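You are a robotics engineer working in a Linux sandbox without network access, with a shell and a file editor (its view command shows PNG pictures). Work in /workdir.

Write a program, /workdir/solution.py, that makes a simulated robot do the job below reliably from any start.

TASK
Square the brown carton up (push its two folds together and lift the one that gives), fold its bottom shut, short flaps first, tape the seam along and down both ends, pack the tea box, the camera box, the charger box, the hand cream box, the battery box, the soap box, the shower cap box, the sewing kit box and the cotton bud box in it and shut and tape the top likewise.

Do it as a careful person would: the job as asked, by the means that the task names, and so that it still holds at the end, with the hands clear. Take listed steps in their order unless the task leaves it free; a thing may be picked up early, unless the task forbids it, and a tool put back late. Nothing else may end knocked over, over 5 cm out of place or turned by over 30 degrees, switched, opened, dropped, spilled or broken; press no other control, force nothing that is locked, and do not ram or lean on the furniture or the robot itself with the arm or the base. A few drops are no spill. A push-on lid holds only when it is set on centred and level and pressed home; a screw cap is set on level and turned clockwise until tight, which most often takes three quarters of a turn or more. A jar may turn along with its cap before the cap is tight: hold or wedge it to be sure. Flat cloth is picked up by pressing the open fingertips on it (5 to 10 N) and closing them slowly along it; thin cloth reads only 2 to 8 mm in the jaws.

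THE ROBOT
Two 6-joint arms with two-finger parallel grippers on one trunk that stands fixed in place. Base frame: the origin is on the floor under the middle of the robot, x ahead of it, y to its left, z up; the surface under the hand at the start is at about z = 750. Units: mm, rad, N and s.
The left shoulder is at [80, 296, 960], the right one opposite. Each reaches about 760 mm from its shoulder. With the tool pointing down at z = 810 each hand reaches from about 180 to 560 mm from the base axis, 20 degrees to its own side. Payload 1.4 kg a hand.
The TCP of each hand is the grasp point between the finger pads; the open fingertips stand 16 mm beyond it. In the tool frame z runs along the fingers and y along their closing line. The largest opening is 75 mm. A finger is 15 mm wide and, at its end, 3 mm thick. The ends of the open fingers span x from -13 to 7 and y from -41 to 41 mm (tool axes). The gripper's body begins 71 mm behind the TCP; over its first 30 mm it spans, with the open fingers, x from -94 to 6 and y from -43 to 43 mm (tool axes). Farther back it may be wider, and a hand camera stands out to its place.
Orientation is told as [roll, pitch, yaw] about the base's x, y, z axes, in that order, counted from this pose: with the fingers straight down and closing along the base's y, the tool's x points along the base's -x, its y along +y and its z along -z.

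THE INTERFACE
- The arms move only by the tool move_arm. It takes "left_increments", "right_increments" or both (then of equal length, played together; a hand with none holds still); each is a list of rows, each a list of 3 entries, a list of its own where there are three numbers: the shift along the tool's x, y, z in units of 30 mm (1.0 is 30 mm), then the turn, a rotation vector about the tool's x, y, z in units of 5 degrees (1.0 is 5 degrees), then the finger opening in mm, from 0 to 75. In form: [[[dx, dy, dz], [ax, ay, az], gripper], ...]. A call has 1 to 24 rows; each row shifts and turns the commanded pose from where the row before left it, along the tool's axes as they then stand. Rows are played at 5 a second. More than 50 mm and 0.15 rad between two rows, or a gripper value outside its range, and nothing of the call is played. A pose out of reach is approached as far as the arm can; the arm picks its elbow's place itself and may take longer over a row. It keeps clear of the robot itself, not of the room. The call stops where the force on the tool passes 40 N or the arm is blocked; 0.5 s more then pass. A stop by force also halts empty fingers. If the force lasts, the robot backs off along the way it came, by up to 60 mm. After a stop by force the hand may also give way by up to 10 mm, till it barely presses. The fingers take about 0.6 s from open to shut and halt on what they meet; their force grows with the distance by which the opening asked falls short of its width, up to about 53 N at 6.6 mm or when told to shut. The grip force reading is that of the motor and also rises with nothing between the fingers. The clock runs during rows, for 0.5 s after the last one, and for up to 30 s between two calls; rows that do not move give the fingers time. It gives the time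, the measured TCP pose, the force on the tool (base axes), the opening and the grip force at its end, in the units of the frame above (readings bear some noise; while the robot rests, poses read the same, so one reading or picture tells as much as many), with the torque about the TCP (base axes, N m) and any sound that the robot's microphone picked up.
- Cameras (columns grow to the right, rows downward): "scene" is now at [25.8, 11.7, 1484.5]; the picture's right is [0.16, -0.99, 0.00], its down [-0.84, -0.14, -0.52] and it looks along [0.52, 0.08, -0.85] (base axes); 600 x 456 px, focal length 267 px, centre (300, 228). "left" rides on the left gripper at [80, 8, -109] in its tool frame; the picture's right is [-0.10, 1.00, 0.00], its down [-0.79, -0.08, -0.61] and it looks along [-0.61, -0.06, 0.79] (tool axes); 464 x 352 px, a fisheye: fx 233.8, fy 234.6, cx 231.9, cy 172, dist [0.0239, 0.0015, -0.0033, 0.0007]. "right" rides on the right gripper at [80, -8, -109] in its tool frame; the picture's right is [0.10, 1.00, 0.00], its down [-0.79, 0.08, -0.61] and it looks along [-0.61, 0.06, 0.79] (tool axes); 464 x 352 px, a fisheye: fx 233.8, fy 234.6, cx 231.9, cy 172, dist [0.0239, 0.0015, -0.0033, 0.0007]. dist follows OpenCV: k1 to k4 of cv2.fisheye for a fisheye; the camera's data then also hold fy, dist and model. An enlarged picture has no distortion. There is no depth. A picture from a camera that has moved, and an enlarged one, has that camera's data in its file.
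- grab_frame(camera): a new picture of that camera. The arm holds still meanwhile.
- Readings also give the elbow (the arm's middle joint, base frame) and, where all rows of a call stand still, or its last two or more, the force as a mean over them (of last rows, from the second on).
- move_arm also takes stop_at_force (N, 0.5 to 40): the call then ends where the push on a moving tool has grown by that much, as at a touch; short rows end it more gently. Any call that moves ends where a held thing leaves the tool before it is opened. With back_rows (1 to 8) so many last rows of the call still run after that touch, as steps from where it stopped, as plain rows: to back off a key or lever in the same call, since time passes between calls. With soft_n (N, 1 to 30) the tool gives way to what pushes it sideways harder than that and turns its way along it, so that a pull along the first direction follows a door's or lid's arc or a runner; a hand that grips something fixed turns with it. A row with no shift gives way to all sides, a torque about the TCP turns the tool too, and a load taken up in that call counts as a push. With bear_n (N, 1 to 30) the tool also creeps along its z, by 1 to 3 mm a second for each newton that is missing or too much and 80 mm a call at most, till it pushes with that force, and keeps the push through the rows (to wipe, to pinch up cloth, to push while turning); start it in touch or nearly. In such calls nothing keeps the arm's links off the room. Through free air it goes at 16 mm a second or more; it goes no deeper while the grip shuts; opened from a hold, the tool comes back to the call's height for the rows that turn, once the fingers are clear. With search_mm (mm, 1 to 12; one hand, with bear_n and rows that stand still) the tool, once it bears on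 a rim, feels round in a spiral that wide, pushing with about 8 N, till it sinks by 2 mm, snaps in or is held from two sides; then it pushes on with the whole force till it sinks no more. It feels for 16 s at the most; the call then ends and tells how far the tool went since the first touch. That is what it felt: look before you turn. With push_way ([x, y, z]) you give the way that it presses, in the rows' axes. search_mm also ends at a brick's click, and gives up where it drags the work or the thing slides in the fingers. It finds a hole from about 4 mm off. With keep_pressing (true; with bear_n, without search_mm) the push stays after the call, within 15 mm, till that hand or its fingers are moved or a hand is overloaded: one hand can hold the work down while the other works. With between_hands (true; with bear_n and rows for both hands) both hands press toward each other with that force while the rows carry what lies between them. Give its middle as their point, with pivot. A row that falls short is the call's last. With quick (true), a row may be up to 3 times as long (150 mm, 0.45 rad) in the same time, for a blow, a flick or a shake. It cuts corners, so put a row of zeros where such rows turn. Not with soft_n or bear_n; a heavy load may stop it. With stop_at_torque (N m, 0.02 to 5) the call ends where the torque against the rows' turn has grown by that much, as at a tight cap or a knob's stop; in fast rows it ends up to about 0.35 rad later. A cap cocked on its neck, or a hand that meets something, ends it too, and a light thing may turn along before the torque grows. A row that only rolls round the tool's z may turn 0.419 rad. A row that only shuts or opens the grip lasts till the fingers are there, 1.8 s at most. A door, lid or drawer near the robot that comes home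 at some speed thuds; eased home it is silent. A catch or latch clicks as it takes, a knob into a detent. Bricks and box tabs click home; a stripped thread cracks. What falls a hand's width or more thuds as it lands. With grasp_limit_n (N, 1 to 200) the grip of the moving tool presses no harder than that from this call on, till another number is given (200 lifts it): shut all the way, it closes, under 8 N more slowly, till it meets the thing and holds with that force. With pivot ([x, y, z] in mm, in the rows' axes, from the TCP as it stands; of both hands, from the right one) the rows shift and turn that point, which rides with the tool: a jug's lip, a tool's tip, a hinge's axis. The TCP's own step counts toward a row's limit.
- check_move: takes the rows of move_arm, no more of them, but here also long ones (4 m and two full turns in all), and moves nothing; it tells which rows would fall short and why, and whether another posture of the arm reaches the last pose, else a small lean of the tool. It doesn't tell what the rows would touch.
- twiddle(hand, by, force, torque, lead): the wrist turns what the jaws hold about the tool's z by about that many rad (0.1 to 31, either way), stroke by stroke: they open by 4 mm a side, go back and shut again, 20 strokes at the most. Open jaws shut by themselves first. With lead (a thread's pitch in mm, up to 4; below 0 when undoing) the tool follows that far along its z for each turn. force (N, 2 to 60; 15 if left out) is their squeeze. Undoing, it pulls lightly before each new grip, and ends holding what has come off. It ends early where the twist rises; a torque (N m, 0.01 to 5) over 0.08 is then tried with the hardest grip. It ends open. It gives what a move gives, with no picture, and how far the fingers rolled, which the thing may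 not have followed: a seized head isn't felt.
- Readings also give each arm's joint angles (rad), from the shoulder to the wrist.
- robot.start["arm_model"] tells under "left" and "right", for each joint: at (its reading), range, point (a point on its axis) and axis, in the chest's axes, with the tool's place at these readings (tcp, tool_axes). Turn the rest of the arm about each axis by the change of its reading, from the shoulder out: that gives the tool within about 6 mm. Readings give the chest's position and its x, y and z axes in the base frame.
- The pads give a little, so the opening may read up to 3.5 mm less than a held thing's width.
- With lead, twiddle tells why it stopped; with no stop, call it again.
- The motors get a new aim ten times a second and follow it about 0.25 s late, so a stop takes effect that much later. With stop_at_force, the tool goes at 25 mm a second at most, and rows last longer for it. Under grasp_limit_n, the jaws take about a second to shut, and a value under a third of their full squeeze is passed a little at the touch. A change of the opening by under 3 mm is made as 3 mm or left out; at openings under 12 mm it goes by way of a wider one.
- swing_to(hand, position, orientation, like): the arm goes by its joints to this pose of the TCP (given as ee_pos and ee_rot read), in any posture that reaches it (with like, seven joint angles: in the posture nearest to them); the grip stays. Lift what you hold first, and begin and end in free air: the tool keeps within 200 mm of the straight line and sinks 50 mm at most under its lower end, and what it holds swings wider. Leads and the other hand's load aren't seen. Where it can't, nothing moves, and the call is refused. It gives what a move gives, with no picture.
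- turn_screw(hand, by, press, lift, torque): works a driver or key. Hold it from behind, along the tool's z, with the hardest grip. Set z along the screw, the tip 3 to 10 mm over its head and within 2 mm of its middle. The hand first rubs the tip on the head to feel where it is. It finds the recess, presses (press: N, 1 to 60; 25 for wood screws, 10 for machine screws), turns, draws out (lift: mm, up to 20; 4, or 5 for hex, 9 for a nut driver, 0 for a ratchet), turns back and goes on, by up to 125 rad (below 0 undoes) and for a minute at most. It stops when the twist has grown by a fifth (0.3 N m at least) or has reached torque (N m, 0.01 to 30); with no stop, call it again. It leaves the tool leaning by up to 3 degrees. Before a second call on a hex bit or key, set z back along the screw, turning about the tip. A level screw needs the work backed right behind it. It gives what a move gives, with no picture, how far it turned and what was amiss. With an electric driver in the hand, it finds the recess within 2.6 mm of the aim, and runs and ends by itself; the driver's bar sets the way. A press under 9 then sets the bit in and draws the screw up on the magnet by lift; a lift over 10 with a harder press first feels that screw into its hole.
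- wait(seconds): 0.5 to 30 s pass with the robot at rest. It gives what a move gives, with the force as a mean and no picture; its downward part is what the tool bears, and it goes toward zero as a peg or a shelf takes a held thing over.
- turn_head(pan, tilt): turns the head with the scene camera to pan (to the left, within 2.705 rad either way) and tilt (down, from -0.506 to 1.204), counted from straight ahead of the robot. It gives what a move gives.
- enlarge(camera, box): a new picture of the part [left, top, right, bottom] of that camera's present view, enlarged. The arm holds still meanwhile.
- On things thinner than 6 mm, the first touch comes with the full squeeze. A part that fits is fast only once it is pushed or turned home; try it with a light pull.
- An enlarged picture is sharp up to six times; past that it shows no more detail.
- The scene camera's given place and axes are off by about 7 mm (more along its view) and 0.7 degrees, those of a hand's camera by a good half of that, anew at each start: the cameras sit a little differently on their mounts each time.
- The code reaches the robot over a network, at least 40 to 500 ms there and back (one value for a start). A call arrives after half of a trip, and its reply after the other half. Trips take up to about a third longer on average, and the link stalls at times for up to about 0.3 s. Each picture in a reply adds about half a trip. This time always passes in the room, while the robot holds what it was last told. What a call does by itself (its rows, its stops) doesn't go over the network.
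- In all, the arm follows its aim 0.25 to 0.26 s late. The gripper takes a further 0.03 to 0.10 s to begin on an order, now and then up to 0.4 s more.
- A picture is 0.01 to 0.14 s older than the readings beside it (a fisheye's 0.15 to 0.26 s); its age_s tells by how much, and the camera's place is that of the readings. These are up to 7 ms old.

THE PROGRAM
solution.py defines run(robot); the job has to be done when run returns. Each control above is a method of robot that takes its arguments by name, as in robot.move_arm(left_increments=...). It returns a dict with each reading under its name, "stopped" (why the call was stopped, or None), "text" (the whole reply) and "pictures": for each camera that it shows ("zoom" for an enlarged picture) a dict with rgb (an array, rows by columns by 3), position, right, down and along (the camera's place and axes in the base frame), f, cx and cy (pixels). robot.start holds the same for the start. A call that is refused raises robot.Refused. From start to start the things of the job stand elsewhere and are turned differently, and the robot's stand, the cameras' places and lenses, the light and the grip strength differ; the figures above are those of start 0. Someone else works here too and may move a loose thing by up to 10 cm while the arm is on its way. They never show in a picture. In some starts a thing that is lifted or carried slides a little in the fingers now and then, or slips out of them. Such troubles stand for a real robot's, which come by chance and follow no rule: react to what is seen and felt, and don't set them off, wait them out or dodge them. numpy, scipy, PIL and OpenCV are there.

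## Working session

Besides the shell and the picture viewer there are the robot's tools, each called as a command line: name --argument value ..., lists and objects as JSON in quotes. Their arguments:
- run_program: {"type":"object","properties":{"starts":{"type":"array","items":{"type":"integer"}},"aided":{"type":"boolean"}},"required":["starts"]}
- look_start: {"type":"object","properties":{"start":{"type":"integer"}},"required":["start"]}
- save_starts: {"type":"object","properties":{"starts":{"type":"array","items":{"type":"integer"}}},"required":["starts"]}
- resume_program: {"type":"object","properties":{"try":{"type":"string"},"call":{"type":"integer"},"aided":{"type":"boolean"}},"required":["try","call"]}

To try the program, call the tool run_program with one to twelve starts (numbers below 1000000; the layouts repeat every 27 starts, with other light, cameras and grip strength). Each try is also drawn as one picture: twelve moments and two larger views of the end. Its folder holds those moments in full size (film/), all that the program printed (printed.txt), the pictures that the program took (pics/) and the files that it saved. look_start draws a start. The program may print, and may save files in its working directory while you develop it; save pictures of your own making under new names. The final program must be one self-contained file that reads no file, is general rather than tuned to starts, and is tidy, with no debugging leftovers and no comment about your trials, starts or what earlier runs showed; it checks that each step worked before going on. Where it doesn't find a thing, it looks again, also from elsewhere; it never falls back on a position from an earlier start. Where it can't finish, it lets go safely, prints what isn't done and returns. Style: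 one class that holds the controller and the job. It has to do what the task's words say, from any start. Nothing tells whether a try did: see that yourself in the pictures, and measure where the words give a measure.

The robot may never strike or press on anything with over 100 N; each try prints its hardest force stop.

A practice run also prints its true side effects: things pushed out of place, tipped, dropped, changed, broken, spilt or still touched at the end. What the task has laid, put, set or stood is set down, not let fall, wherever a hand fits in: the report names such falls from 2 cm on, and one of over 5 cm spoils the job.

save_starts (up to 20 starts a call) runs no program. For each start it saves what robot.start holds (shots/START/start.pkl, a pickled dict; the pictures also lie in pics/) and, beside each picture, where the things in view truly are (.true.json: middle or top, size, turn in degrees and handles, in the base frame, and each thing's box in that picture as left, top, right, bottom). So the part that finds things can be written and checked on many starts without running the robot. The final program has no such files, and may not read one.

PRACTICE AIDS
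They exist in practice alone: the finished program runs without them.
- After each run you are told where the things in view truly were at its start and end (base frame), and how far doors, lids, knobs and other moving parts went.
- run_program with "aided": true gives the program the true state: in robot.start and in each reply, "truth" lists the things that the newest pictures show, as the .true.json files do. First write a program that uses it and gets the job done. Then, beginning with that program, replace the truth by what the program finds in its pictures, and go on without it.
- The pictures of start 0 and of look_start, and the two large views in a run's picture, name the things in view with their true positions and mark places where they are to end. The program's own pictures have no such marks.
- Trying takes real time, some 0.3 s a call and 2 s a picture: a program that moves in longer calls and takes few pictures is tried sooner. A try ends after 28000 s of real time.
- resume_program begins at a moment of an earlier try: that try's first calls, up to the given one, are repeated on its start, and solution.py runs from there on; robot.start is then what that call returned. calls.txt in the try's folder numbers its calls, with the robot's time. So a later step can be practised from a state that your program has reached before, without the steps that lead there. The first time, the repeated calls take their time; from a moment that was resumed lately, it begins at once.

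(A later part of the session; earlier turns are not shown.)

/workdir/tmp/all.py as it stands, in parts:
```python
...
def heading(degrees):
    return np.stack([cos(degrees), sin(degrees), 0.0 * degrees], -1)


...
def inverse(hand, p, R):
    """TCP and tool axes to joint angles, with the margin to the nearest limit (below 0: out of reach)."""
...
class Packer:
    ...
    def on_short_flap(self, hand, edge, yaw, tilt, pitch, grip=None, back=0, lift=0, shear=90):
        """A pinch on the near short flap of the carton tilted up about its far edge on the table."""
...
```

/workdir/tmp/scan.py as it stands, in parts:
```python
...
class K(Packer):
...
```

```bash
cd /workdir && cat src/e_boxes.py; cat dev/d.py dev/e1.py dev/drystub.py dry.py lg.sh dev/mk.sh dev/ed.py
```

```text
    # ---------------------------------------------------------------- choosing grasps

    def obstacles(self, name):
        return {other: block for other, block in {**self.boxes, **self.fixtures}.items() if other != name}

    def awkwardness(self, hand, name, p, R, opening):
        """A cost for each of many poses by reach and clearance, and the thing that is nearest to the hand."""
        margin = np.minimum(inverse(hand, p, R)[1], inverse(hand, p + LIFT * Z, R)[1])
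        cost = 100 * np.maximum(0.15 - margin, 0) + 1000 * (margin < 0.03)
        nearest, within = np.full(len(p), '', object), margin >= 0.03
        points = p[within, None] + np.concatenate(hand_parts(opening)) @ R[within].transpose(0, 2, 1)
        camera, obstacles = points[:, -8:], self.obstacles(name)
        gaps = np.array([gap(block, points).min(1) for block in obstacles.values()])
        cost[within] += (2 * np.maximum(14 - gaps.min(0), 0) + 3 * np.maximum(TABLE + 12 - camera[..., 2].min(1), 0)
                         + 10 * np.maximum(190 - camera[..., 0].mean(1), 0))
        nearest[within] = np.array(list(obstacles))[gaps.argmin(0)]
        return cost, nearest

    def best_grasp(self, hand, name):
        box, options = self.boxes[name], []
        for across in (0, 1):
            width, length = 2 * box.half[across], 2 * box.half[1 - across]
            flip, skew, pitch, off, raised = grid((0, 180), (-16, -8, 0, 8, 16), (95, 85, 75, 66, 58, 52, 46, 42),
                                                  (0, 0.4, 0.8), (0, 6)).T
            along = box.yaw + 90 * (1 - across) + flip
            R = tool_axes(heading(along + skew) * cos(pitch)[:, None] - np.outer(sin(pitch), Z), -heading(along + skew))
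            depth = min(26, 2 * box.half[2] - 4) - raised - 6 * cos(pitch)
            tip = box.centre + np.outer(box.half[2] - depth, Z)
            tip += heading(along) * (8 * cos(pitch) - off * (length / 2 - 6))[:, None]
            p, opening = tip - R @ TIP, min(75, width + 22)
            cost, nearest = self.awkwardness(hand, name, p, R, opening)
            cost += (0.1 * np.abs(pitch - 78) + 0.4 * np.abs(skew) + 10 * off ** 2 + 0.6 * raised
                     + 1.2 * np.maximum(width / cos(skew) + 15 * np.abs(sin(skew)) - 54, 0))
            best = cost.argmin()
            options.append(Grasp(cost[best], hand, name, p[best], R[best], opening, width, nearest[best]))
        return min(options)

    def best_pull(self, hand, name):
        """For a box too far to grasp: the upper finger's pad on its top, the lower finger before it."""
        box = self.boxes[name]
        pitch, swing, roll, off, aside = grid((36, 40, 44, 48, 52, 56), (-14, 0, 14), (-90, 90), np.arange(0, 29, 3),
                                              np.arange(-16, 17, 4)).T
        azimuth = bearing(box.centre - arm_base(hand)) + swing
        R = tool_axes(heading(azimuth) * cos(pitch)[:, None] - np.outer(sin(pitch), Z), -Z) @ turn(Z, roll)
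        tip = box.centre + box.half[2] * Z - heading(azimuth) * off[:, None] + heading(azimuth + 90) * aside[:, None]
        opening = np.minimum((2 * box.half[2] - 4) / cos(pitch) - 3, 60)
        down = -R[..., 1] * np.sign(R[:, 2:, 1]) * opening[:, None]
        inset = (box.half - np.abs((tip - box.centre) @ turn(Z, box.yaw)))[:, :2].min(1)
        room = np.minimum(gap(box, tip + down + 5 * R[..., 0]), gap(box, tip + down - 5 * R[..., 0]))
        cost = 12 + 2 * np.maximum(box.half[2] + 3 - inset, 0) + 3 * np.maximum(4 - room, 0) + 0.2 * np.abs(aside)
        p, good = tip + down / 2 - R @ TIP, np.argsort(cost + 1000 * (inverse(hand, tip - R @ TIP, R)[1] < 0.03))[:300]
        extra, nearest = self.awkwardness(hand, name, p[good], R[good], 40)
        best = np.argmin(cost[good] + extra)
        i = good[best]
        return Grasp(cost[i] + extra[best], hand, name, p[i], R[i], opening[i], 0, nearest[best])

    def best_place(self, grasp, spots, dislike):
        """Which of the spots to set a grasped box on: the cost, the box's centre and the turn that it gets."""
        box = self.boxes[grasp.name]
        index, swing = grid(range(len(spots)), np.arange(-60, 61, 15)).T
        index = index.astype(int)
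        centre = spots[index] + box.half[2] * Z
        angle = bearing((centre - arm_base(grasp.hand)).T) + swing - bearing(grasp.R[:, 2] - grasp.R[:, 0])
        Q = turn(Z, angle)
        cost = self.awkwardness(grasp.hand, grasp.name, centre + Q @ (grasp.p - box.centre), Q @ grasp.R, grasp.opening)[0]
        outline = centre[:, None] + (grid((-1, 0, 1), (-1, 0, 1), (-0.2,)) * box.half) @ turn(Z, -box.yaw - angle)
        room = np.min([gap(block, outline).min(1) for block in self.obstacles(grasp.name).values()], 0)
        cost += 1.2 * np.maximum(30 - room, 0) + 1000 * (room < 5) + 0.04 * np.abs(swing) + dislike[index]
        best = cost.argmin()
        return cost[best], centre[best], angle[best]

    # ---------------------------------------------------------------- clearing the work area

    def stowed(self, centre):
        """Whether a box there is clear of the carton's work area and easy for the left hand to reach."""
        return (centre[..., 1] > self.lane + 205 + 3 * (centre[..., 2] - TABLE)) & (norm((centre - arm_base(LEFT))[..., :2]) < 635)

    def free_spots(self, name):
        """Places to stow a box on, and how much each is in the way of the work or of reaching other boxes."""
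        spots = grid(np.arange(290, 680, 16), np.arange(self.lane + 247, 620, 16), (TABLE,))
        spots = spots[self.stowed(spots + vec(15, -12, self.boxes[name].half[2])) & (gap(self.table, spots) < -48) & (gap(self.fixtures['wall'], spots) > 75)]
        dislike = 0.1 * np.maximum(self.lane + 290 - spots[:, 1], 0) - 0.012 * norm(spots - vec(430, 100, TABLE))
        for other, box in self.boxes.items():
            out = box.centre - arm_base(LEFT)
            if other != name and not self.stowed(box.centre) and box.centre[1] > -20 and norm(out[:2]) > 620:
                lane = Block(box.centre - 120 * heading(bearing(out)), bearing(out), vec(120, 35, 100))
                dislike += np.clip(45 - gap(lane, spots), 0, 40)
        return spots, dislike

    def relay_spots(self):
        """Places on the flat carton where the left hand can take a box over, and how far they are for it."""
        spots = np.array([self.at(a, b, 12) for a, b in grid(range(-75, 60, 20), range(-90, 91, 20))])
        return spots, 0.08 * np.abs(norm((spots - arm_base(LEFT))[:, :2]) - 520)

    def next_clearing(self):
        """The easiest next move toward having all boxes stowed; None when they are."""
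        options = []
        for name, box in self.boxes.items():
            if not self.stowed(box.centre):
                for hand in HANDS if box.centre[2] - box.half[2] < TABLE + 6 else (LEFT,):
                    grasp = self.best_grasp(hand, name)
                    options.append(grasp._replace(cost=grasp.cost + 6 * (hand == RIGHT)))
                    if 640 < norm((box.centre - arm_base(hand))[:2]) < 770:
                        options.append(self.best_pull(hand, name))
        options = [grasp._replace(cost=grasp.cost + 12 * self.tried[grasp.hand, grasp.name, grasp.width]) for grasp in options]
        best = min(options, default=None)
        if best and best.cost > 30 and best.nearest in self.boxes and self.stowed(self.boxes[best.nearest].centre):
            blocker = self.best_grasp(LEFT, best.nearest)
            return min(best, blocker._replace(cost=blocker.cost + 25 * self.tried[LEFT, blocker.name, blocker.width]))
        return best

    # ---------------------------------------------------------------- moving boxes

    def limit_grip(self, hand, newtons):
        self.call('move_arm', grasp_limit_n=newtons, **{hand + '_increments': [[[0, 0, 0], [0, 0, 0], self.want[hand][2]]]})

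    def aim(self, grasp):
        """Looks at a box from above the grasp. Gives the grasp corrected, or None if the box is elsewhere."""
        hand, box = grasp.hand, self.boxes[grasp.name]
        p, R = self.want[hand][:2]
        vantage = grasp.p + LIFT * Z - 45 * grasp.R[:, 2] * (1, 1, 0)
        self.swing(**{hand: [loose_way(hand, np.r_[p[:2], max(p[2], 870)], R),
                             loose_way(hand, np.r_[vantage[:2], 880], grasp.R, grasp.opening)]})
        self.move(**{hand: loose_way(hand, vantage, grasp.R)})
        view = self.look(hand)
        seen, score = max((fit_box(view, box._replace(yaw=box.yaw + quarter), (7, 7, 4, 4), 18)
                           for quarter in (0, 90)[:1 + (grasp.name == 'tea')]), key=lambda match: match[1])
        seen = seen._replace(centre=view.position + RANGE * (seen.centre - view.position))
        self.report(grasp, box, seen, score)
        if score < 0.95 or abs(seen.centre[2] - box.centre[2]) > 13:
            self.find_again()
            return None
        self.boxes[grasp.name] = seen._replace(centre=np.r_[seen.centre[:2], box.centre[2]])
        if norm(seen.centre - box.centre) > 22 or abs(seen.yaw - box.yaw) > 12:
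            return None
        Q = turn(Z, seen.yaw - box.yaw)
        return grasp._replace(p=seen.centre + Q @ (grasp.p - box.centre), R=Q @ grasp.R)

    def find_again(self):
        """Takes the hands out of the way and looks for all boxes that are still on the table."""
        for hand in HANDS:
            self.rise(hand)
        self.boxes = self.find_boxes(list(self.boxes))
        if 'flat' in self.fixtures:
            self.see_flat(self.flat.centre, 25)
            for name, box in self.boxes.items():
                ray, raised = self.head.position - box.centre, 12 * (gap(self.flat, box.centre * (1, 1, 0) + TABLE * Z) < 0)
                self.boxes[name] = box._replace(centre=box.centre + ray / ray[2] * (TABLE + raised + box.half[2] - box.centre[2]))

    def holds(self, grasp):
        return abs(self.opening(grasp.hand) - grasp.width + 1) < 6

    def pick(self, grasp):
        """Grasps a box and lifts it. Gives the grasp as it was made, or None."""
        hand = grasp.hand
        self.move(**{hand: way(grasp.p + 38 * Z, grasp.R)})
        self.settle(hand)
        self.move(10, **{hand: way(grasp.p)})
        self.brief(hand)
        if self.pose(hand)[0][2] - grasp.p[2] < 7:
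            self.move(**{hand: way(grip=0)})
            self.brief(hand)
            made = grasp._replace(p=self.pose(hand)[0])
            if self.holds(grasp):
                self.move(15, **{hand: way(grasp.p + LIFT * Z)})
                if self.holds(grasp):
                    return made
        self.move(**{hand: [way(grip=75), way(grasp.p + LIFT * Z)]})
        return self.find_again()

    def put(self, grasp, centre, angle):
        """Carries a box low over the table and sets it down."""
        hand, box = grasp.hand, self.boxes[grasp.name]
        base, Q = arm_base(hand), turn(Z, wrap(angle))
        a, b = grasp.p - base, centre + Q @ (grasp.p - box.centre) - base
        path = []
        for share in np.linspace(0, 1, 5)[1:]:
            radius, azimuth = ((1 - share) * vec(norm(a[:2]), bearing(a)) + share * vec(norm(b[:2]), bearing(b)))
            path.append(way(base + radius * heading(azimuth) + (max(a[2], b[2]) + LIFT) * Z, turn(Z, share * wrap(angle)) @ grasp.R))
        self.move(25, **{hand: path})
        if not self.holds(grasp):
            self.move(**{hand: way(grip=75)})
            return self.find_again()
        self.move(15, **{hand: way(base + b + 15 * Z)})
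        self.settle(hand)
        self.move(8, **{hand: way(base + b - 2 * Z)})
        self.brief(hand)
        self.move(**{hand: [way(grip=grasp.opening), way(base + b + LIFT * Z)]})
        self.boxes[grasp.name] = Block(centre, box.yaw + angle, box.half)

    def pull(self, grasp):
        """Draws a box nearer under a finger's pad."""
        hand, box = grasp.hand, self.boxes[grasp.name]
        out = (box.centre - arm_base(hand)) * (1, 1, 0)
        shift = -unit(out) * np.clip(norm(out) - 650, 35, 70)
        self.move(**{hand: way(grasp.p + 38 * Z, grasp.R)})
        self.settle(hand)
        self.move(8, pressing=True, **{hand: [way(grasp.p), way(force=-4 * Z), way(grasp.p + shift, force=1.5 * unit(shift) - 4 * Z),
                                              way(), way(grasp.p + 1.2 * shift + LIFT * Z)]})
        self.find_again()

    def clear_work_area(self):
        """Stows all boxes on the left; the right hand passes those that only it can reach by way of the flat carton."""
        last = LEFT
        for hand in HANDS:
            self.limit_grip(hand, 12)
        for _ in range(45):
            grasp = self.next_clearing()
            if grasp is None:
                return self.rise(last)
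            if grasp.cost > 500:
                raise RuntimeError(f'the {grasp.name} box is out of reach')
            if grasp.hand != last:
                self.rise(last)
                last = grasp.hand
            self.tried[grasp.hand, grasp.name, grasp.width] += 1
            grasp = self.aim(grasp)
            if grasp and not grasp.width:
                self.pull(grasp)
            elif grasp:
                spots = self.free_spots(grasp.name) if last == LEFT else self.relay_spots()
                cost, centre, angle = self.best_place(grasp, *spots)
                if cost > 500:
                    raise RuntimeError(f'there is no room for the {grasp.name} box')
                grasp = self.pick(grasp)
                if grasp:
                    self.put(grasp, centre, angle)
        raise RuntimeError('the boxes cannot be cleared away')

    def rise(self, hand):
        """Takes a hand straight up from among the boxes and parks it."""
        p, R = self.want[hand][:2]
        self.swing(**{hand: loose_way(hand, np.r_[p[:2], max(p[2], 880)], R)})
        self.park(hand)

import sys, pickle, glob, time, os
np.set_printoptions(precision=1,suppress=True,linewidth=200)
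class Dev(Packer):
    def __init__(s,robot,resume=None,old=None):
        s.T={}; s.n=0; s.cam=None
        Packer.__init__(s,robot)
        s.note(robot.start)
        if resume=='auto':
            import pickle
            key=(round(robot.start['t'],1),tuple(robot.start['left_ee_pos']),tuple(robot.start['right_ee_pos'])); resume=None
            if 'DRY' in globals(): f=DRYCK
            else: f=max((f for f in glob.glob(f'/workdir/runs/*/ck_*_{key[0]}.pkl') if np.allclose(pickle.load(open(f,'rb'))['key'],key[1]+key[2],atol=1)),key=os.path.getmtime)
            s.__dict__.update(pickle.load(open(f,'rb'))); s.tr=0
        if resume:
            s.__dict__.update(pickle.load(open(glob.glob(f'/workdir/runs/{resume[0]:03d}_*{resume[2] if len(resume)>2 else ""}/ck_{resume[1]}.pkl')[0],'rb')))
        if old:
            cmd,grip,mem,s.n,s.T=pickle.load(open(glob.glob(f'/workdir/runs/{old[0]:03d}_*/ck_{old[1]}.pkl')[0],'rb')); s.cam=mem.get('cam')
            s.sent={h:tuple(cmd[h][:2]) for h in HANDS}; s.want={h:way(*cmd[h][:2],grip[h]) for h in HANDS}
< truncated lines 255-269 >
...rn v
    def keep(s,kind,*a): pickle.dump((s.last,getattr(s,'table_tint',None),a),open(f'v_{s.n:04d}_{kind}.pkl','wb'))
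    def report(s,g,box,seen,score):
        t=s.T.get(g.name+' box'); s.keep('box',g,box,seen,t)
        print(f"{s.n} {g.name[:5]} {g.hand[0]} {'grasp' if g.width else 'pull'} c={g.cost:.0f} pitch={np.degrees(np.arcsin(-g.R[2,2])):.0f} at={box.centre.round()} d={(seen.centre-box.centre).round()},{seen.yaw-box.yaw:.0f} sc={score:.1f}",t and f"true={(seen.centre-t['centre']).round()},{wrap(seen.yaw-t['yaw'],180):.0f} tilt={t.get('tilt')}")
    def report_carton(s,st,x,f,a,o):
        out=''; tr=None
        if s.reading.get('truth') or s.T:
            s.T={t['name']:t for t in s.lasttruth}|{k:v for k,v in s.T.items() if 'carton' not in k}
            if any('carton' in k for k in s.T):
                oo,R,sh,n=s.tcarton(); c=oo+R@vec(85*cos(sh),0,86*sin(sh)); ax=R[:,2]@(Z if st[0] else heading(f[3]))
                tr=(c,bearing(R[:,0])+90,sh if ax>0 else 180-sh); out=f'err={(f[:2]-c[:2]).round()} {f[3]-tr[1]:.1f} sh{f[4]-tr[2]:.0f}'
        s.keep('carton',st,x,f,tr); print(f'{s.n} carton',*f[[0,1,3,4,5,6,7,8] if sum(abs(f[5:]))>2 else [0,1,3,4]].round().astype(int),f'in={a:.2f} ar={o:.2f}',out,end=''); s.ang2()
    def calibrate(s,sv):
        print('sightings',[len(sv[h][0]) for h in HANDS],[bool(sv[h][1].any()) for h in HANDS]); Packer.calibrate(s,sv)
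        print('cal',*[np.degrees(s.offset[h]) for h in HANDS],*s.mount.values())
        if s.T: print('world',np.mean([b.centre-s.T[n+' box']['centre'] for n,b in s.boxes.items() if n+' box' in s.T],0))
    def brief(s,h=None):
        if h:
            e=s.pose(h)[0]-s.want[h][0]
            if norm(e)>3.5: print('    err',sys._getframe(1).f_code.co_name,e.round(),'op',s.opening(h))
            return
        for h in HANDS:
            p,R=s.pose(h); c,C=s.want[h][:2]; d=p+R@s.contact[h]-s.origin; e=p+R@s.contact[h]-c-C@s.contact[h]; A=np.c_[s.u,s.v,Z]
            if abs(d@s.u)<260: print(f'{h[0]} tip={(d@A).round()} err={(e@A).round()} op={s.opening(h)}',end=' ')
        print()
    def show(s,*hs,tag=''):
        for h in hs or HANDS:
            p,R=s.pose(h); c,C=s.want[h][:2]
            print(f"{tag} {h[0]} p={p} err={p-c} {np.degrees(rotvec(R@C.T))} F={s.reading[h+'_wrist_force']} op={s.opening(h)}")
    def pic(s,c='scene'): return s.call('grab_frame',camera=c)['pictures'][c]
    def zo(s,P,w=130):
        from vis import proj
        if s.cam is None: s.pic()
        u=np.clip(proj(s.cam,P),[w,w*.76],[600-w,456-w*.76]); s.T={k:v for k,v in s.T.items() if 'carton' not in k}
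        s.call('enlarge',camera='scene',box=[int(b) for b in(u[0]-w,u[1]-w*.76,u[0]+w,u[1]+w*.76)]); s.ang()
    def ang(s):
        print('   ',{''.join(w[0] for w in n.replace('brown carton ','').replace('back','Back').split()):round(t['now']) for n,t in sorted(s.T.items()) if 'now' in t}, [s.T['brown carton'][k] for k in('centre','yaw','tilt')] if 'brown carton' in s.T else None,[x[7:] for x in s.sounds]); s.sounds=[]

    # ---- truth in place of vision
    def fresh(s,P=None,w=150):
        s.T={k:v for k,v in s.T.items() if 'carton' not in k}
        if P is None: s.pic()
        else:
            from vis import proj
            if s.cam is None: s.pic()
            u=np.clip(proj(s.cam,P),[w,w*.76],[600-w,456-w*.76]); s.call('enlarge',camera='scene',box=[int(b) for b in(u[0]-w,u[1]-w*.76,u[0]+w,u[1]+w*.76)])
    def tcarton(s):
        """front wall centre, axes (u, toward top flaps, inward), shear"""
        T={k.replace('brown carton','').strip():t for k,t in s.T.items() if 'carton' in k}
        def res(x):
            R=Rotation.from_rotvec(x[3:6]).as_matrix(); t=vec(cos(x[6]*50),0,sin(x[6]*50)); A=vec(-120,0,2); B=vec(120,0,2); n=vec(t[2],0,-t[0])
            W={'front':ZERO,'right':B+85*t+1.8*n,'left':A+85*t-1.8*n,'back':(A+B)/2+170*t+vec(0,0,1.8+6*cos(x[6]*50)**8)}; out=[]; w=lambda p:x[:3]*100+R@p
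            for k,e in T.items():
                p=k.split()
                if k=='': out.append(w(ZERO)-e['centre'])
                elif k=='inside': out.append(w(vec(0,-45,86))-e['top'])
                elif p[1]=='wall':
                    out+=[w(W[p[0]])-e['centre'],.7*(w({'right':B,'left':A+170*t,'back':B+170*t}[p[0]])-e['pivot'])]
                else: out.append(w(W[p[0]]+Y*(1 if p[1]=='top' else -1)*(46.6 if p[0] in('left','right') else 51))-e['pivot'])
                if 'axis' in e:
                    d={'wall':Y,'front':X,'back':X,'left':t,'right':t}['wall' if p[1]=='wall' else p[0]]; out.append(60*np.cross(R@d,e['axis']))
                if 'yaw' in e: out.append([60*sin(bearing(R[:,0])-e['yaw'])])
                if k.endswith('wall') and 'now' in e: out.append([3*(x[6]*50-(180-e['now'] if p[0]=='back' else e['now']))])
            return np.concatenate(out)
        best=min((least_squares(res,np.r_[4.5,-1,8.5,rotvec(turn(Z,-90)@turn(X,-a)),b]) for a,b in((0,.04),(0,1.5),(90,1.7),(180,1.8),(270,1.8))),key=lambda r:r.cost); x=best.x
        return x[:3]*100,Rotation.from_rotvec(x[3:6]).as_matrix(),x[6]*50,len(T)
    def where(s,P=None,w=150,tag=''):
        s.fresh(P,w); o,R,sh,n=s.tcarton(); c=o+R@vec(85*cos(sh),0,86*sin(sh))
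        print(f'  {tag} mid=%d,%d,%d'%tuple(c),f'y{bearing(R[:,0])+90:.0f} phi{np.degrees(np.arctan2(-R[2,1],R[2,2]))%360:.0f} r{np.degrees(R[2,0]):.0f} sh{sh:.0f}',end=''); s.ang2(); return o,R,sh,c
    def ang2(s):
        print('',*[''.join(w[0] for w in n.replace('brown carton ','').replace('back','Back').split()[:2])+str(round(t['now'])) for n,t in sorted(s.T.items()) if 'now' in t and 'flap' in n and abs(t['now'])>3],*[x[7:] for x in s.sounds]); s.sounds=[]
    def report_gun(s,p,yaw,m):
        t={t['name']:t for t in s.lasttruth}.get('blue tape gun') if getattr(s,'lasttruth',0) else None
        s.keep('gun',[p+ring(r,np.arange(0,361,10))@turn(Z,-yaw) for r in(37.5,55)]+[p+np.array([[-108,-11,15],[12,-11,15],[12,11,15],[-108,11,15],[-108,-11,15]])@turn(Z,-yaw)])
        print(s.n,'gun',p[:2].round(),round(yaw),f'm={m:.2f}',t and f"err={(p-t['handles'][0]-48*heading(t['yaw']))[:2].round()} {yaw-t['yaw']:.0f} tilt={t['tilt']}")
    def note_(s,tag):
        if getattr(s,'quiet',0): return
        o=s.where(s.origin if s.origin[2]>800 else None,130,tag=f'{s.n} {tag}')
        if s.origin[2]>800 and tag!='turning' and norm((o[3]-s.origin)[:2])>45: raise RuntimeError('carton moved')
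    def troller(s):
        s.T.pop('blue tape gun',0); s.pic(); s.T.get('blue tape gun') or s.pic('right')
        if 'blue tape gun' not in s.T: return
        t=s.T['blue tape gun']; d=vec(*t['centre'])-t['handles'][0]
        p,R=s.pose(RIGHT); n=unit(R[:,2]-unit(d)*(unit(d)@R[:,2])); e=unit(d); f=np.cross(n,e)
        ang=np.degrees(np.arctan2(17.7,93.7)); a=e*cos(ang)+f*sin(ang); b=e*sin(ang)-f*cos(ang)
        r=vec(*t['centre'])+141*a-50*b; A=np.c_[s.u,s.v,Z]
        print('  roller true',(r-s.origin)@A,'read',(p+R@ROLLER-s.origin)@A); return r,p+R@ROLLER
    def see_roller(s):
        r,q=s.troller(); s.aside=s.aside+q-r; s.pic('left')
    def force(s,h):
        q=inverse(h,*s.read_pose(h))[0]; d=inverse(h,*s.sent[h])[0]-q
        J=np.stack([give(h,q[None],e[None],s.contact[h])[0] for e in np.eye(3)],1)
        F=np.linalg.lstsq(J/LAG[:,None],d/LAG,rcond=None)[0]; A=np.c_[s.u,s.v,Z]
        print('   ',h[0],'defl',np.degrees(d),'F',F@A,'read',vec(*s.reading[h+'_wrist_force'])@A)
    def trace(s,on=True,pics=()):
        """print the tips after every move"""
        s.tr=on
    def move(s,*a,**k):
        Packer.move(s,*a,**k)
        if getattr(s,'tr',0):
            f=sys._getframe(1)
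            if f.f_code.co_name=='swing': f=f.f_back
            A=np.c_[s.u,s.v,Z]; o=f'{s.n} {f.f_code.co_name[:9]}'
            for h in HANDS:
                if h in k:
                    p,R=s.pose(h); c,C=s.want[h][:2]; d=p+R@s.contact[h]-s.origin; e=p+R@s.contact[h]-c-C@s.contact[h]
                    o+=' %s %d,%d,%d e%d,%d,%d F%d,%d,%d o%.0f'%(h[0].upper(),*(d@A).round(),*(e@A).round(),*(vec(*s.reading[h+'_wrist_force'])@A).round(),s.opening(h))
            print(o,*[x[7:] for x in s.sounds]); s.sounds=[]
            if s.tr==2: s.zoom(s.origin,260)

def stages(robot,steps,stop=None,trace=(),quiet=()):
    """runs the named steps, from the checkpoint that this try was resumed at"""
    s=Dev(robot,'auto' if robot.start['t']>0 or 'DRYCK' in globals() else None); names=[n for n,_ in steps]
    for n,f in steps[names.index(s.stage)+1 if hasattr(s,'stage') else 0:]:
        s.tr=n in trace and 'DRY' not in globals(); s.quiet=n in quiet; f(s); s.ck(n)
        if n==stop: break
WORK=vec(445,-145,TABLE)
def lying(s):
    for h in HANDS: s.limit_grip(h,200)
    Dev.moved=1; s.open_carton()
def stand(s): s.length=270; s.stand_up(WORK+20*Y,26); s.adjust(WORK,32,(0,0,0,0))
def tape(s): s.take_gun(); s.tape(); s.put_gun()
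STEPS=[('stock',Dev.take_stock),('gun',Dev.set_gun_aside),('cleared',Dev.clear_work_area),('lying',lying),('stand',stand),('creased',Dev.crease_short_flaps),
 ('short',Dev.fold_short_flaps),('long',Dev.fold_long_flaps),('taped',tape)]
def run(robot): stages(robot,STEPS,'long',trace=('short','long'),quiet=('stand',))
GUN={0:(457,-390,3),1:(395,-482,2),2:(495,-535,19),3:(423,-468,-17),5:(425,-492,5),6:(472,-444,9),7:(377,-342,-19)}.get(S,(FLAT[0]-40,FLAT[1]-400,0))
_sg=D.see_gun
def sg(s,side):
    g=s.gun or (vec(*GUN[:2],780)+48*heading(GUN[2]),GUN[2]); G['find_gun']=lambda v:(*g,1); _sg(s,side)
D.see_gun=sg; D.holds_gun=lambda s:True
_fc=G['fit_carton']
def fc2(v,b,st,x,sp):
    x,i,a=_fc(v,b,st,x,sp)
    if st==(True,False) and 20<x[4]<60: x[4]=72; x[1]+=20
    return x,i,a
G['fit_carton']=fc2
"""kinematic dry run of the loader's files (no physics): finds unreachable poses"""
import sys,os,re,pickle,json,glob,types,numpy as np
sys.path.insert(0,'/workdir/dev'); os.makedirs('/workdir/tmp/dry',exist_ok=True); os.chdir('/workdir/tmp/dry')
sys.modules['exp']=types.ModuleType('exp'); G=sys.modules['exp'].__dict__
os.system('cd /workdir; cat src/*.py > tmp/all.py')
for f in re.search(r'in "(.*)"\.split',open('/workdir/solution.py').read()).group(1).split(): exec(compile(open('/workdir/'+f).read(),f,'exec'),G)
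from exp import *
S=int(sys.argv[1]) if len(sys.argv)>1 else 1; G['DRY']=True
T={t['name']:t for f in glob.glob(f'/workdir/shots/{S}/pics/*.true.json') for t in json.load(open(f))['things']}
FLAT=[(375,-38,12),(470,-60,0),(500,-131,7),(456,-123,-12),(325,-192,-43),(520,-110,0),(481,-19,15),(377,15,-3),(442,-74,-10),(420,-10,0),(524,-111,-17),(410,-70,4),(389,-138,-5),(466,-101,4)][S]
class R:
    start=pickle.load(open(f'/workdir/shots/{S}/start.pkl','rb'))
    def __getattr__(s,n): return lambda **k: dict(s.start,stopped=None,text='',truth=[],pictures=dict(s.start['pictures'],zoom=s.start['pictures']['scene']))
D=Dev; rp=D.read_pose; D.read_pose=lambda s,h: s.sent[h] if hasattr(s,'sent') else rp(s,h)
ps=D.pose; D.pose=lambda s,h: s.want[h][:2] if hasattr(s,'want') else ps(s,h)
D.show=D.ang=D.ang2=D.ck=D.settle=D.where=D.note_=D.see_roller=D.touch=D.troller=D.calibrate=D.report=D.report_carton=D.report_gun=D.brief=D.check=lambda *a,**k:None
D.holds=D.pinches=lambda *a:True
D.find_boxes=lambda s,names:{n:s.boxes.get(n) or Block(vec(*T[n+' box']['centre']),T[n+' box']['yaw'],vec(*BOXES[n])/2) for n in names if n+' box' in T}
G['fit_box']=lambda v,b,*a:(b._replace(centre=v.position+(b.centre-v.position)/RANGE),2)
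def lk(s,c):
    v=make_view(R.start['pictures'][c])
    if c=='scene': return v
    p,Q=s.pose(c); return v._replace(position=p+Q@[80,0,-109])
D.look=lk; D.zoom=lambda s,*a:s.look('scene')
D.sightings=lambda s,v:{}
def fc(v,b,st,x,sp):
    x=x.copy()
    if st==(True,False) and x[4]<5 and not hasattr(D,'moved'): x[:2]=vec(*FLAT[:2])+85*heading(FLAT[2]-90)[:2]; x[3]=FLAT[2]
    return x,1,0
G['fit_carton']=fc
pu=D.pull
def pull(s,g):
    pu(s,g); b=s.boxes[g.name]; o=(b.centre-arm_base(g.hand))*(1,1,0); s.boxes[g.name]=b._replace(centre=b.centre-unit(o)*np.clip(norm(o)-650,35,70))
D.pull=pull
D.report=lambda s,g,*a:print(f"{g.name[:3]}:{g.hand[0]}{'' if g.width else 'P'}{g.cost:.0f}",end=' ')
if os.path.exists('/workdir/dev/drystub.py'): exec(open('/workdir/dev/drystub.py').read())
pl=D.play; seen=set()
def say(*a):
    if a[:3] not in seen: seen.add(a[:3]); print(' ',*a)
def caller():
    f=sys._getframe(2)
    while f.f_code.co_name in('move','swing','loose_way','<dictcomp>','<listcomp>'): f=f.f_back
    return f.f_code.co_name,f.f_lineno
def play(s,rows,*a,**k):
    for h in rows:
        q=np.array([r[0] for r in rows[h]]); p,R=forward(h,q); m=inverse(h,p,R)[1]; c=p+R@[88,0,-118]
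        if m.min()<.02: say('tight',*caller(),h,round(m.min(),2),p[m.argmin()].round(),np.degrees(q[m.argmin()]).round())
        b=(c[:,0]<182)&(c[:,2]<900)
        if b.any(): say('body',*caller(),h,c[b][0].round())
    return pl(s,rows,*a,**k)
D.play=play
wr=within_reach
def wr2(h,P,R,*a,**k):
    Q=wr(h,P,R,*a,**k); d=np.degrees(rotvec(R.T@Q))
    if np.linalg.norm(d)>13: say('lean',*caller(),h,d.round())
    return Q
G['within_reach']=wr2
run(R()); print('dry ok')
#!/bin/sh
# lg.sh [from stage] [grep -v pattern] [max lines]: logs of the last run, after the named checkpoint
cd /workdir; n=$(ls runs | tail -1 | cut -d_ -f1)
for d in runs/${RUN:-$n}_*; do echo "== $d"; (if [ -n "$1" ] && grep -q "^--ck.* $1 " $d/log.txt; then sed -n "/^--ck.* $1 /,\$p" $d/log.txt; else cat $d/log.txt; fi) | grep -v "^  File\|^    .*[(~^]\|^Traceback\|${2:-zzzz}" | cut -c1-150 | tail -${3:-70}; done
#!/bin/sh
# loader for development runs: the program is the given files, run in order
cat > /workdir/solution.py <<EOT
import sys, traceback
sys.path.insert(0, '/workdir/dev')
_log = open('log.txt', 'w', buffering=1)
import types
sys.modules['exp'] = types.ModuleType('exp'); _G = sys.modules['exp'].__dict__
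for _f in "$*".split():
    _src = open('/workdir/' + _f).read()
    open('src_' + _f.split('/')[-1], 'w').write(_src)
    exec(compile(_src, _f, 'exec'), _G)
def run(robot):
    out = sys.stdout
    sys.stdout = _log
    try:
        _G['run'](robot)
    except Exception:
        traceback.print_exc(file=_log); print(traceback.format_exc()[-120:], file=out)
    sys.stdout = out
EOT
def sub(f,a,b,n=1):
    f='/workdir/'+f; s=open(f).read(); assert a in s,(f,a); open(f,'w').write(s.replace(a,b) if n==0 else s.replace(a,b,n))
def method(f,name,text):
    """replace a function or method (up to the next def/section at its indent)"""
    import re
    f='/workdir/'+f; s=open(f).read(); m=re.search(r'^( *)(@staticmethod\n *)?def '+name+r'\(',s,re.M); assert m,(f,name); ind=m[1]
    e=re.search(r'\n\n+(?= {0,%d}\S)'%len(ind),s[m.end():]); 
    pos=m.end()
    while e and len(re.match(r' *',s[pos+e.end():])[0])>len(ind): pos+=e.end(); e=re.search(r'\n\n+(?= {0,%d}\S)'%len(ind),s[pos:])
    end=pos+e.start() if e else len(s.rstrip('\n'))
    text=text.strip('\n'); open(f,'w').write(s[:m.start()]+text+s[end:] if text else s[:m.start()]+s[end:].lstrip('\n'))
```

```bash
cd /workdir && sed -n 19,36p dev/d.py | cut -c1-260; cat tmp/scan.py | cut -c1-220; cat dev/geo.py | cut -c1-220
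```

```text
    def note(s,r):
        for t in r.get('truth') or []: s.T[t['name']]=t
        if r.get('pictures'): s.lasttruth=r.get('truth') or []
        if 'scene' in r.get('pictures',{}): s.cam={k:v for k,v in r['pictures']['scene'].items() if k!='rgb'}
    def call(s,c,**a):
        r=Packer.call(s,c,**a); s.n+=1; s.note(r)
        if r.get('stopped'): print('STOP',s.n,r['stopped'][:110])
        for l in r['text'].split('\n'):
            if not l.startswith(('t:','left_','right_','chest','head pan','heard','left joints','right joints','stopped','stops so')) and c=='move_arm' and l.strip(): print('TEXT',s.n,l[:200])
        return r
    def ck(s,tag=''):
        s.key=(*s.reading['left_ee_pos'],*s.reading['right_ee_pos']); s.stage=tag
        pickle.dump({k:v for k,v in s.__dict__.items() if k not in('robot','reading','last')},open(f'ck_{s.n}_{round(s.reading["t"],1)}.pkl','wb')); print('--ck',s.n,tag,'t',s.reading['t'])
    def view_of(s,c,pic):
        v=Packer.view_of(s,c,pic); s.last=(c,pic,v.position,v.axes,np.packbits(v.clear>0)); return v
    def keep(s,kind,*a): pickle.dump((s.last,getattr(s,'table_tint',None),a),open(f'v_{s.n:04d}_{kind}.pkl','wb'))
    def report(s,g,box,seen,score):
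        t=s.T.get(g.name+' box'); s.keep('box',g,box,seen,t)
exec(open('dev/off.py').read().split('if __name__')[0]); import geo
def links(h,q):
    p,R=forward(h,q); sw=-SIDE[h]*q[0]; e=arm_base(h)+heading(np.degrees(sw))*(20+UPPER*np.sin(q[1]))+Z*UPPER*np.cos(q[1])
    f=q[1]+q[2]-CRANK; w=e+FORE*(heading(np.degrees(sw))*np.sin(f)+Z*np.cos(f)); c=p-R@vec(44,0,166.3); t=np.linspace(0,1,8)[:,None]
    return np.r_[e+t*(w-e),w+t[::2]*(c-w)],p+np.concatenate(hand_parts(20))@R.T
class K(Packer):
    def __init__(s,o,yaw):
        s.set_frame(o,yaw); s.want={h:way(vec(310,340*SIDE[h],1040),tool_axes(heading(SIDE[h]*10)*.3-Z,-X),0) for h in HANDS}
        s.trim={};s.felt={};s.contact={};s.load={}; s.reset(); s.folds=np.zeros(4); s.shear=90; s.upright=o[2]<900; s.sounds=[]
    def reset(s): s.m={h:9 for h in HANDS}; s.d=999
    @staticmethod
    def leg(hand,a,b,count,by):
        try: return Packer.leg(hand,a,b,count,by)
        except RuntimeError: K.bad=hand; return np.linspace(inverse(hand,*a[:2])[0],inverse(hand,*b[:2])[0],count+1)
    def move(s,step=30,by_joints=False,**k):
        k={h:v for h,v in k.items() if h in HANDS}; W={h:s.filled(h,v) for h,v in k.items()}
        for i in range(1,max(map(len,W.values()))):
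            for h in W: s.want[h]=W[h][min(i,len(W[h])-1)]; s.m[h]=min(s.m[h],inverse(h,*s.want[h][:2])[1])
            (a,ap),(b,bp)=[links(h,inverse(h,*s.want[h][:2])[0]) for h in HANDS]
            if s.contact.get(RIGHT) is ROLLER:
                p,R=s.want[RIGHT][:2]; bp=np.r_[bp,p+np.r_[grid(range(-108,20,20),(-11,11),(-16,16)),grid((40,82,124),(-70,-25,20),(-25,28))]@R.T]
            D=lambda a,b:norm(a[:,None]-b).min(); s.d=min(s.d,D(a,b)-80,D(a,bp)-40,D(ap,b)-40,D(ap,bp))
    def __getattr__(s,n):
        if n in('note_','troller'): return lambda *a,**k:None
        raise AttributeError(n)
    see_standing=settle=feel=check=lambda *a,**k:None
    pinches=holds_gun=lambda *a:True
if __name__=='__main__':
  for z in (932.6,848.6):
    print('z',z)
    for x,y in ((410,-105),(440,-60),(440,-105),(440,-150),(470,-60),(470,-105),(500,-80)):
        o=''
        for yaw in (12,20,28,36):
            k=K(vec(x,y,z),yaw); w=k.bar(-52,-8); c=geo.clear(k,w,0,99,[(n+p,'*') for n in'lrfb' for p in('flap','wall') if n+p!='fflap']).split(':')[-1]
            c2=geo.clear(k,w,0,99,[(n+p,'*') for n in'lrfb' for p in('flap','wall') if n+p!='bflap'],b=43).split(':')[-1]
            k.want[RIGHT]=w; k.fold_long_flaps(); o+=f' | {c:>2},{c2:>2} L{100*k.m[LEFT]:3.0f} d{k.d:3.0f}'; k.reset(); k.contact[RIGHT]=ROLLER; k.tape(); o+=f' T{100*k.m[LEFT]:3.0f},{100*k.m[RIGHT]:3.0f} d{k.d:3.0f}'
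        print(x,y,o)
"""offline clearance of a hand from the standing carton (carton frame a,b,z; z=0 at the short flaps' hinge)"""
import numpy as np
def _box(x,y,z,d=6):
    g=np.stack(np.meshgrid(*[np.linspace(a,b,max(2,int(abs(b-a)/d)+1)) for a,b in(x,y,z)],indexing='ij'),-1)
    m=np.zeros(g.shape[:3],bool); m[[0,-1]]=m[:,[0,-1]]=m[:,:,[0,-1]]=True
    return g[m]
def hand_points(op):
    f=[]
    for z in np.arange(17,-54,-3.5):
        x0=np.interp(z,[-53,-51,-38,-20,17],[-97,-97,-65,-42,-5])
        for x in np.linspace(x0,6,8):
            for y in(op/2,op/2+3+(17-z)*(.33 if x>-30 else .15)): f+=[(x,y,z),(x,-y,z)]
    f=np.array(f)
    return dict(tip=f[f[:,2]>=0],finger=f[f[:,2]<0],body=_box((-97,6),(-43,43),(-85,-53)),motor=_box((-72,-15),(-30,30),(-140,-85)),
                cam=np.r_[_box((70,106),(-24,24),(-136,-100)),_box((0,80),(-6,6),(-128,-116))],wrist=_box((-125,45),(-45,45),(-215,-145),10))
def panels(l=0,r=0,f=0,b=0,depth=183):
    s,c=lambda d:np.sin(np.radians(d)),lambda d:np.cos(np.radians(d)); A=np.array
    P={}
    for n,e,t in(('l',-1,l),('r',1,r)):
        P[n+'flap']=(A([120*e,-79,0]),A([0,158,0]),86*A([-e*s(t),0,c(t)])); P[n+'wall']=(A([120*e,-86,0]),A([0,172,0]),A([0,0,-depth]))
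    for n,e,t in(('f',-1,f),('b',1,b)):
        P[n+'flap']=(A([-118,84*e,4]),A([236,0,0]),84*A([0,-e*s(t),c(t)])); P[n+'wall']=(A([-120,84*e,4]),A([240,0,0]),A([0,0,-depth-4]))
    return P
def dist(pts,pan):
    o,e1,e2=pan; d=pts-o
    q=np.clip(d@e1/(e1@e1),0,1)[:,None]*e1+np.clip(d@e2/(e2@e2),0,1)[:,None]*e2
    return np.linalg.norm(d-q,axis=1).min()-2
def clear(s,w,op,below=20,skip=(),**k):
    p,R=w[:2]; A=np.c_[s.u,s.v,[0,0,1]]; out=[]
    for n,pan in panels(**k).items():
        best=min(((dist((p+pts@R.T-s.origin)@A,pan),part) for part,pts in hand_points(op).items() if (n,part) not in skip and (n,'*') not in skip),default=(99,''))
        if best[0]<below: out.append(f'{n}/{best[1]}:{best[0]:.0f}')
    return ' '.join(out)
```

```bash
cd /workdir && time python3 dry.py 2 2>&1 | tail -20
```

```text
    s.tr=n in trace and 'DRY' not in globals(); s.quiet=n in quiet; f(s); s.ck(n)
                                                                    ~^^^
  File "dev/e1.py", line 5, in stand
    def stand(s): s.length=270; s.stand_up(WORK+20*Y,26); s.adjust(WORK,32,(0,0,0,0))
                                                          ~~~~~~~~^^^^^^^^^^^^^^^^^^^
  File "tmp/all.py", line 1075, in adjust
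    self.carry(centre, yaw)
    ~~~~~~~~~~^^^^^^^^^^^^^
  File "tmp/all.py", line 1066, in carry
    self.move(12, **paths)
    ~~~~~~~~~^^^^^^^^^^^^^
  File "dev/d.py", line 132, in move
    Packer.move(s,*a,**k)
    ~~~~~~~~~~~^^^^^^^^^^
  File "tmp/all.py", line 548, in move
    p, R = forward(hand, self.leg(hand, a, b, 16, by_joints))
                         ~~~~~~~~^^^^^^^^^^^^^^^^^^^^^^^^^^^
  File "tmp/all.py", line 574, in leg
    raise RuntimeError(f'the {hand} hand cannot reach {np.round(b[0])}')
RuntimeError: the left hand cannot reach [ 386.  -39. 1003.]
real	0m2.236s
user	0m2.320s
sys	0m0.118s
```

```bash
cd /workdir && cat > tmp/s1.py <<'E'
exec(open('tmp/scan.py').read().split("if __name__")[0])
np.set_printoptions(precision=0,suppress=True)
k=K(vec(445,-145,932.6),30)
for L in (270,189):
  k.length=L
  for pitch in (-35,-25,-15):
    print('len',L,'pitch',pitch)
    for x,y in ((440,-25),(440,-105),(440,-125),(445,-145),(470,-145),(420,-145)):
        o=''
        for yaw in (20,26,32,38):
            c=vec(x,y,750); e=c-86*heading(yaw)
            m=[inverse(h,*k.on_short_flap(h,e,yaw,90,pitch,0,0,12)[:2]) for h in HANDS]
            o+=f' | {yaw}: L{100*m[0][1]:3.0f} R{100*m[1][1]:3.0f}'
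        print(x,y,o,np.degrees(m[0][0]),np.degrees(m[1][0]))
E
python3 tmp/s1.py
```

```text
Traceback (most recent call last):
  File "/workdir/tmp/s1.py", line 1, in <module>
    exec(open('tmp/scan.py').read().split("if __name__")[0])
    ~~~~^^^^^^^^^^^^^^^^^^^^^^^^^^^^^^^^^^^^^^^^^^^^^^^^^^^^
  File "<string>", line 1
    exec(open('dev/off.py').read().split('
                                         ^
SyntaxError: unterminated string literal (detected at line 1)
```

```bash
cd /workdir && sed -i '1s/.*/exec(open("tmp\/scan.py").read().split("\\nif __name__")[0])/' tmp/s1.py && python3 tmp/s1.py
```

```text
len 270 pitch -35
440 -25  | 20: L 47 R 75 | 26: L 38 R 73 | 32: L 27 R 66 | 38: L 16 R 54 [ 45.  21.  75.  79. 125.  81.] [ 20.  29.  67.  51.  80. -15.]
440 -105  | 20: L 26 R 77 | 26: L 15 R 74 | 32: L  2 R 69 | 38: L-13 R 64 [ 52.  41.  44.  95. 125.  91.] [  9.  24.  73.  51.  74. -24.]
440 -125  | 20: L 19 R 76 | 26: L  7 R 73 | 32: L -8 R 69 | 38: L-29 R 63 [ 54.  51.  26. 104. 125.  92.] [  6.  24.  74.  52.  73. -27.]
445 -145  | 20: L  9 R 75 | 26: L -7 R 71 | 32: L-31 R 67 | 38: L-39 R 61 [ 55.  58.  14. 110. 125.  94.] [  4.  25.  72.  53.  71. -29.]
470 -145  | 20: L -4 R 72 | 26: L-18 R 67 | 32: L-27 R 58 | 38: L-35 R 45 [ 53.  59.  14. 108. 125.  91.] [  3.  32.  62.  57.  71. -29.]
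420 -145  | 20: L 13 R 77 | 26: L -1 R 74 | 32: L-19 R 70 | 38: L-43 R 65 [ 58.  57.  14. 113. 125.  97.] [  4.  19.  80.  51.  71. -29.]
len 270 pitch -25
440 -25  | 20: L 31 R 44 | 26: L 26 R 37 | 32: L 19 R 26 | 38: L 12 R 15 [ 41.  23.  71.  81. 114.  77.] [ 21.  43.  41.  72.  83. -16.]
440 -105  | 20: L 10 R 48 | 26: L  4 R 44 | 32: L -4 R 39 | 38: L-14 R 31 [ 49.  42.  41.  96. 115.  86.] [ 11.  35.  54.  69.  79. -25.]
440 -125  | 20: L  1 R 48 | 26: L -6 R 44 | 32: L-16 R 39 | 38: L-31 R 33 [ 50.  52.  21. 106. 115.  88.] [  8.  34.  55.  69.  78. -27.]
445 -145  | 20: L-20 R 47 | 26: L-25 R 43 | 32: L-31 R 38 | 38: L-36 R 30 [ 51.  57.  14. 109. 115.  89.] [  6.  35.  53.  70.  77. -30.]
470 -145  | 20: L-17 R 41 | 26: L-22 R 33 | 32: L-27 R 21 | 38: L-33 R 10 [ 49.  58.  14. 107. 115.  87.] [  5.  45.  36.  77.  77. -30.]
420 -145  | 20: L -4 R 51 | 26: L-13 R 48 | 32: L-25 R 44 | 38: L-40 R 39 [ 54.  56.  14. 111. 115.  92.] [  6.  28.  65.  66.  77. -29.]
len 270 pitch -15
440 -25  | 20: L 14 R  5 | 26: L 13 R-12 | 32: L 10 R-12 | 38: L  7 R-23 [ 36.  25.  67.  84. 104.  74.] [ 22.  58.  14.  94.  86. -16.]
440 -105  | 20: L-11 R 17 | 26: L-11 R 10 | 32: L-13 R  1 | 38: L-16 R-15 [ 45.  43.  38.  97. 105.  82.] [ 13.  56.  14.  96.  84. -25.]
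440 -125  | 20: L-26 R 17 | 26: L-30 R 12 | 32: L-33 R  3 | 38: L-37 R-15 [ 47.  56.  14. 109. 105.  84.] [ 10.  56.  14.  97.  83. -27.]
445 -145  | 20: L-25 R 16 | 26: L-28 R 10 | 32: L-32 R  1 | 38: L-35 R-16 [ 48.  57.  14. 108. 105.  86.] [  8.  56.  14.  97.  83. -29.]
470 -145  | 20: L-35 R  2 | 26: L-32 R-14 | 32: L-31 R-14 | 38: L-33 R-24 [ 46.  58.  14. 107. 105.  83.] [  7.  58.  14.  96.  82. -30.]
420 -145  | 20: L-27 R 24 | 26: L-31 R 20 | 32: L-35 R 15 | 38: L-38 R  8 [ 50.  56.  14. 110. 105.  88.] [  8.  40.  44.  83.  83. -29.]
len 189 pitch -35
440 -25  | 20: L 79 R106 | 26: L 69 R104 | 32: L 59 R101 | 38: L 48 R 96 [ 45.  22.  93.  61. 125.  81.] [ 20.  29.  85.  33.  80. -15.]
440 -105  | 20: L 60 R108 | 26: L 49 R105 | 32: L 37 R101 | 38: L 24 R 96 [ 52.  37.  69.  74. 125.  91.] [  9.  25.  90.  33.  74. -24.]
440 -125  | 20: L 54 R108 | 26: L 42 R104 | 32: L 30 R100 | 38: L 16 R 95 [ 54.  42.  61.  79. 125.  92.] [  6.  25.  91.  34.  73. -27.]
445 -145  | 20: L 47 R107 | 26: L 35 R103 | 32: L 22 R 98 | 38: L  7 R 92 [ 55.  49.  49.  84. 125.  94.] [  4.  25.  89.  35.  71. -29.]
470 -145  | 20: L 40 R103 | 26: L 32 R 99 | 32: L 18 R 94 | 38: L  2 R 86 [ 53.  54.  39.  87. 125.  91.] [  3.  31.  81.  38.  71. -29.]
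420 -145  | 20: L 48 R109 | 26: L 36 R106 | 32: L 23 R102 | 38: L  9 R 97 [ 58.  45.  56.  83. 125.  97.] [  4.  20.  97.  33.  71. -29.]
len 189 pitch -25
440 -25  | 20: L 63 R 77 | 26: L 58 R 74 | 32: L 52 R 67 | 38: L 45 R 55 [ 41.  22.  90.  62. 114.  77.] [ 21.  38.  67.  51.  83. -16.]
440 -105  | 20: L 46 R 80 | 26: L 40 R 77 | 32: L 33 R 73 | 38: L 25 R 68 [ 49.  37.  68.  74. 115.  86.] [ 11.  33.  75.  49.  79. -25.]
440 -125  | 20: L 41 R 80 | 26: L 34 R 77 | 32: L 26 R 73 | 38: L 18 R 68 [ 50.  41.  60.  78. 115.  88.] [  8.  32.  76.  49.  78. -27.]
445 -145  | 20: L 33 R 79 | 26: L 26 R 76 | 32: L 18 R 71 | 38: L  9 R 66 [ 51.  48.  49.  83. 115.  89.] [  6.  33.  75.  50.  77. -30.]
470 -145  | 20: L 22 R 75 | 26: L 20 R 70 | 32: L 12 R 62 | 38: L  2 R 50 [ 49.  54.  37.  87. 115.  87.] [  5.  39.  65.  54.  77. -30.]
420 -145  | 20: L 37 R 83 | 26: L 30 R 80 | 32: L 22 R 76 | 38: L 13 R 71 [ 54.  43.  57.  80. 115.  92.] [  6.  27.  84.  47.  77. -29.]
len 189 pitch -15
440 -25  | 20: L 48 R 46 | 26: L 46 R 39 | 32: L 43 R 27 | 38: L 40 R 16 [ 36.  24.  87.  65. 104.  74.] [ 22.  52.  42.  72.  86. -16.]
440 -105  | 20: L 32 R 52 | 26: L 30 R 48 | 32: L 27 R 44 | 38: L 24 R 36 [ 45.  38.  66.  74. 105.  82.] [ 13.  43.  57.  66.  84. -25.]
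440 -125  | 20: L 26 R 53 | 26: L 24 R 49 | 32: L 21 R 44 | 38: L 18 R 39 [ 47.  42.  59.  78. 105.  84.] [ 10.  42.  59.  66.  83. -27.]
445 -145  | 20: L 17 R 52 | 26: L 16 R 48 | 32: L 13 R 43 | 38: L  9 R 38 [ 48.  48.  48.  83. 105.  86.] [  8.  43.  58.  66.  83. -29.]
470 -145  | 20: L  2 R 45 | 26: L  4 R 37 | 32: L  2 R 26 | 38: L -1 R 15 [ 46.  56.  34.  89. 105.  83.] [  7.  52.  41.  74.  82. -30.]
420 -145  | 20: L 24 R 57 | 26: L 22 R 54 | 32: L 19 R 50 | 38: L 15 R 46 [ 50.  43.  57.  79. 105.  88.] [  8.  36.  69.  62.  83. -29.]
```

```bash
cd /workdir && sed -i 's/WORK=vec(445,-145,TABLE)/WORK=vec(435,-105,TABLE)/; s/s.stand_up(WORK+20\*Y,26); s.adjust(WORK,32,/s.stand_up(WORK,26); s.adjust(WORK,29,/' dev/e1.py && for i in 0 2 7; do python3 dry.py $i 2>&1 | tail -12; done
```

```text
cha:l0 bat:l6 cot:r8 tea:l10 cot:l14   lean bar 1130 right [-18.   0.   0.]
  tight fold_short_flaps 1136 right 0.02 [ 434. -107.  995.] [ 8. 40. 64. 87. 49. 73.]
  tight fold_long_flaps 1166 left -0.0 [376.  42. 945.] [ 38.  19. 162. -88.  73. -78.]
dry ok
  lean see_gun 886 right [ 12. -12.  -0.]
han:l0 cam:l3 sew:l10 sho:rP18 sho:r17 sho:l12 bat:r20 bat:l12   lean bar 1130 right [-18.   0.   0.]
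  tight fold_short_flaps 1136 right 0.02 [ 434. -107.  995.] [ 8. 40. 64. 87. 49. 73.]
  tight fold_long_flaps 1166 left -0.0 [376.  42. 945.] [ 38.  19. 162. -88.  73. -78.]
dry ok
bat:l2 cot:l2 sho:r11 sho:l12   lean bar 1130 right [-18.   0.   0.]
  tight fold_short_flaps 1136 right 0.02 [ 434. -107.  995.] [ 8. 40. 64. 87. 49. 73.]
  tight fold_long_flaps 1166 left -0.0 [376.  42. 945.] [ 38.  19. 162. -88.  73. -78.]
dry ok
```

```bash
cd /workdir && sed -i "s/stages(robot,STEPS,'long'/stages(robot,STEPS,'taped'/" dev/e1.py && python3 dry.py 12 2>&1 | tail -12; cat solution.py | grep split
```

```text
sho:r6 cha:l7 tea:l10 han:l10 bat:r9 bat:l14 sho:l14 cot:lP20 cot:l8   lean drag 957 left [ -0. -24.   0.]
  lean bar 1130 right [-18.   0.   0.]
  tight fold_short_flaps 1136 right 0.02 [ 434. -107.  995.] [ 8. 40. 64. 87. 49. 73.]
  tight fold_long_flaps 1166 left -0.0 [376.  42. 945.] [ 38.  19. 162. -88.  73. -78.]
dry ok
for _f in "tmp/all.py dev/d.py dev/e1.py".split():
    open('src_' + _f.split('/')[-1], 'w').write(_src)
```

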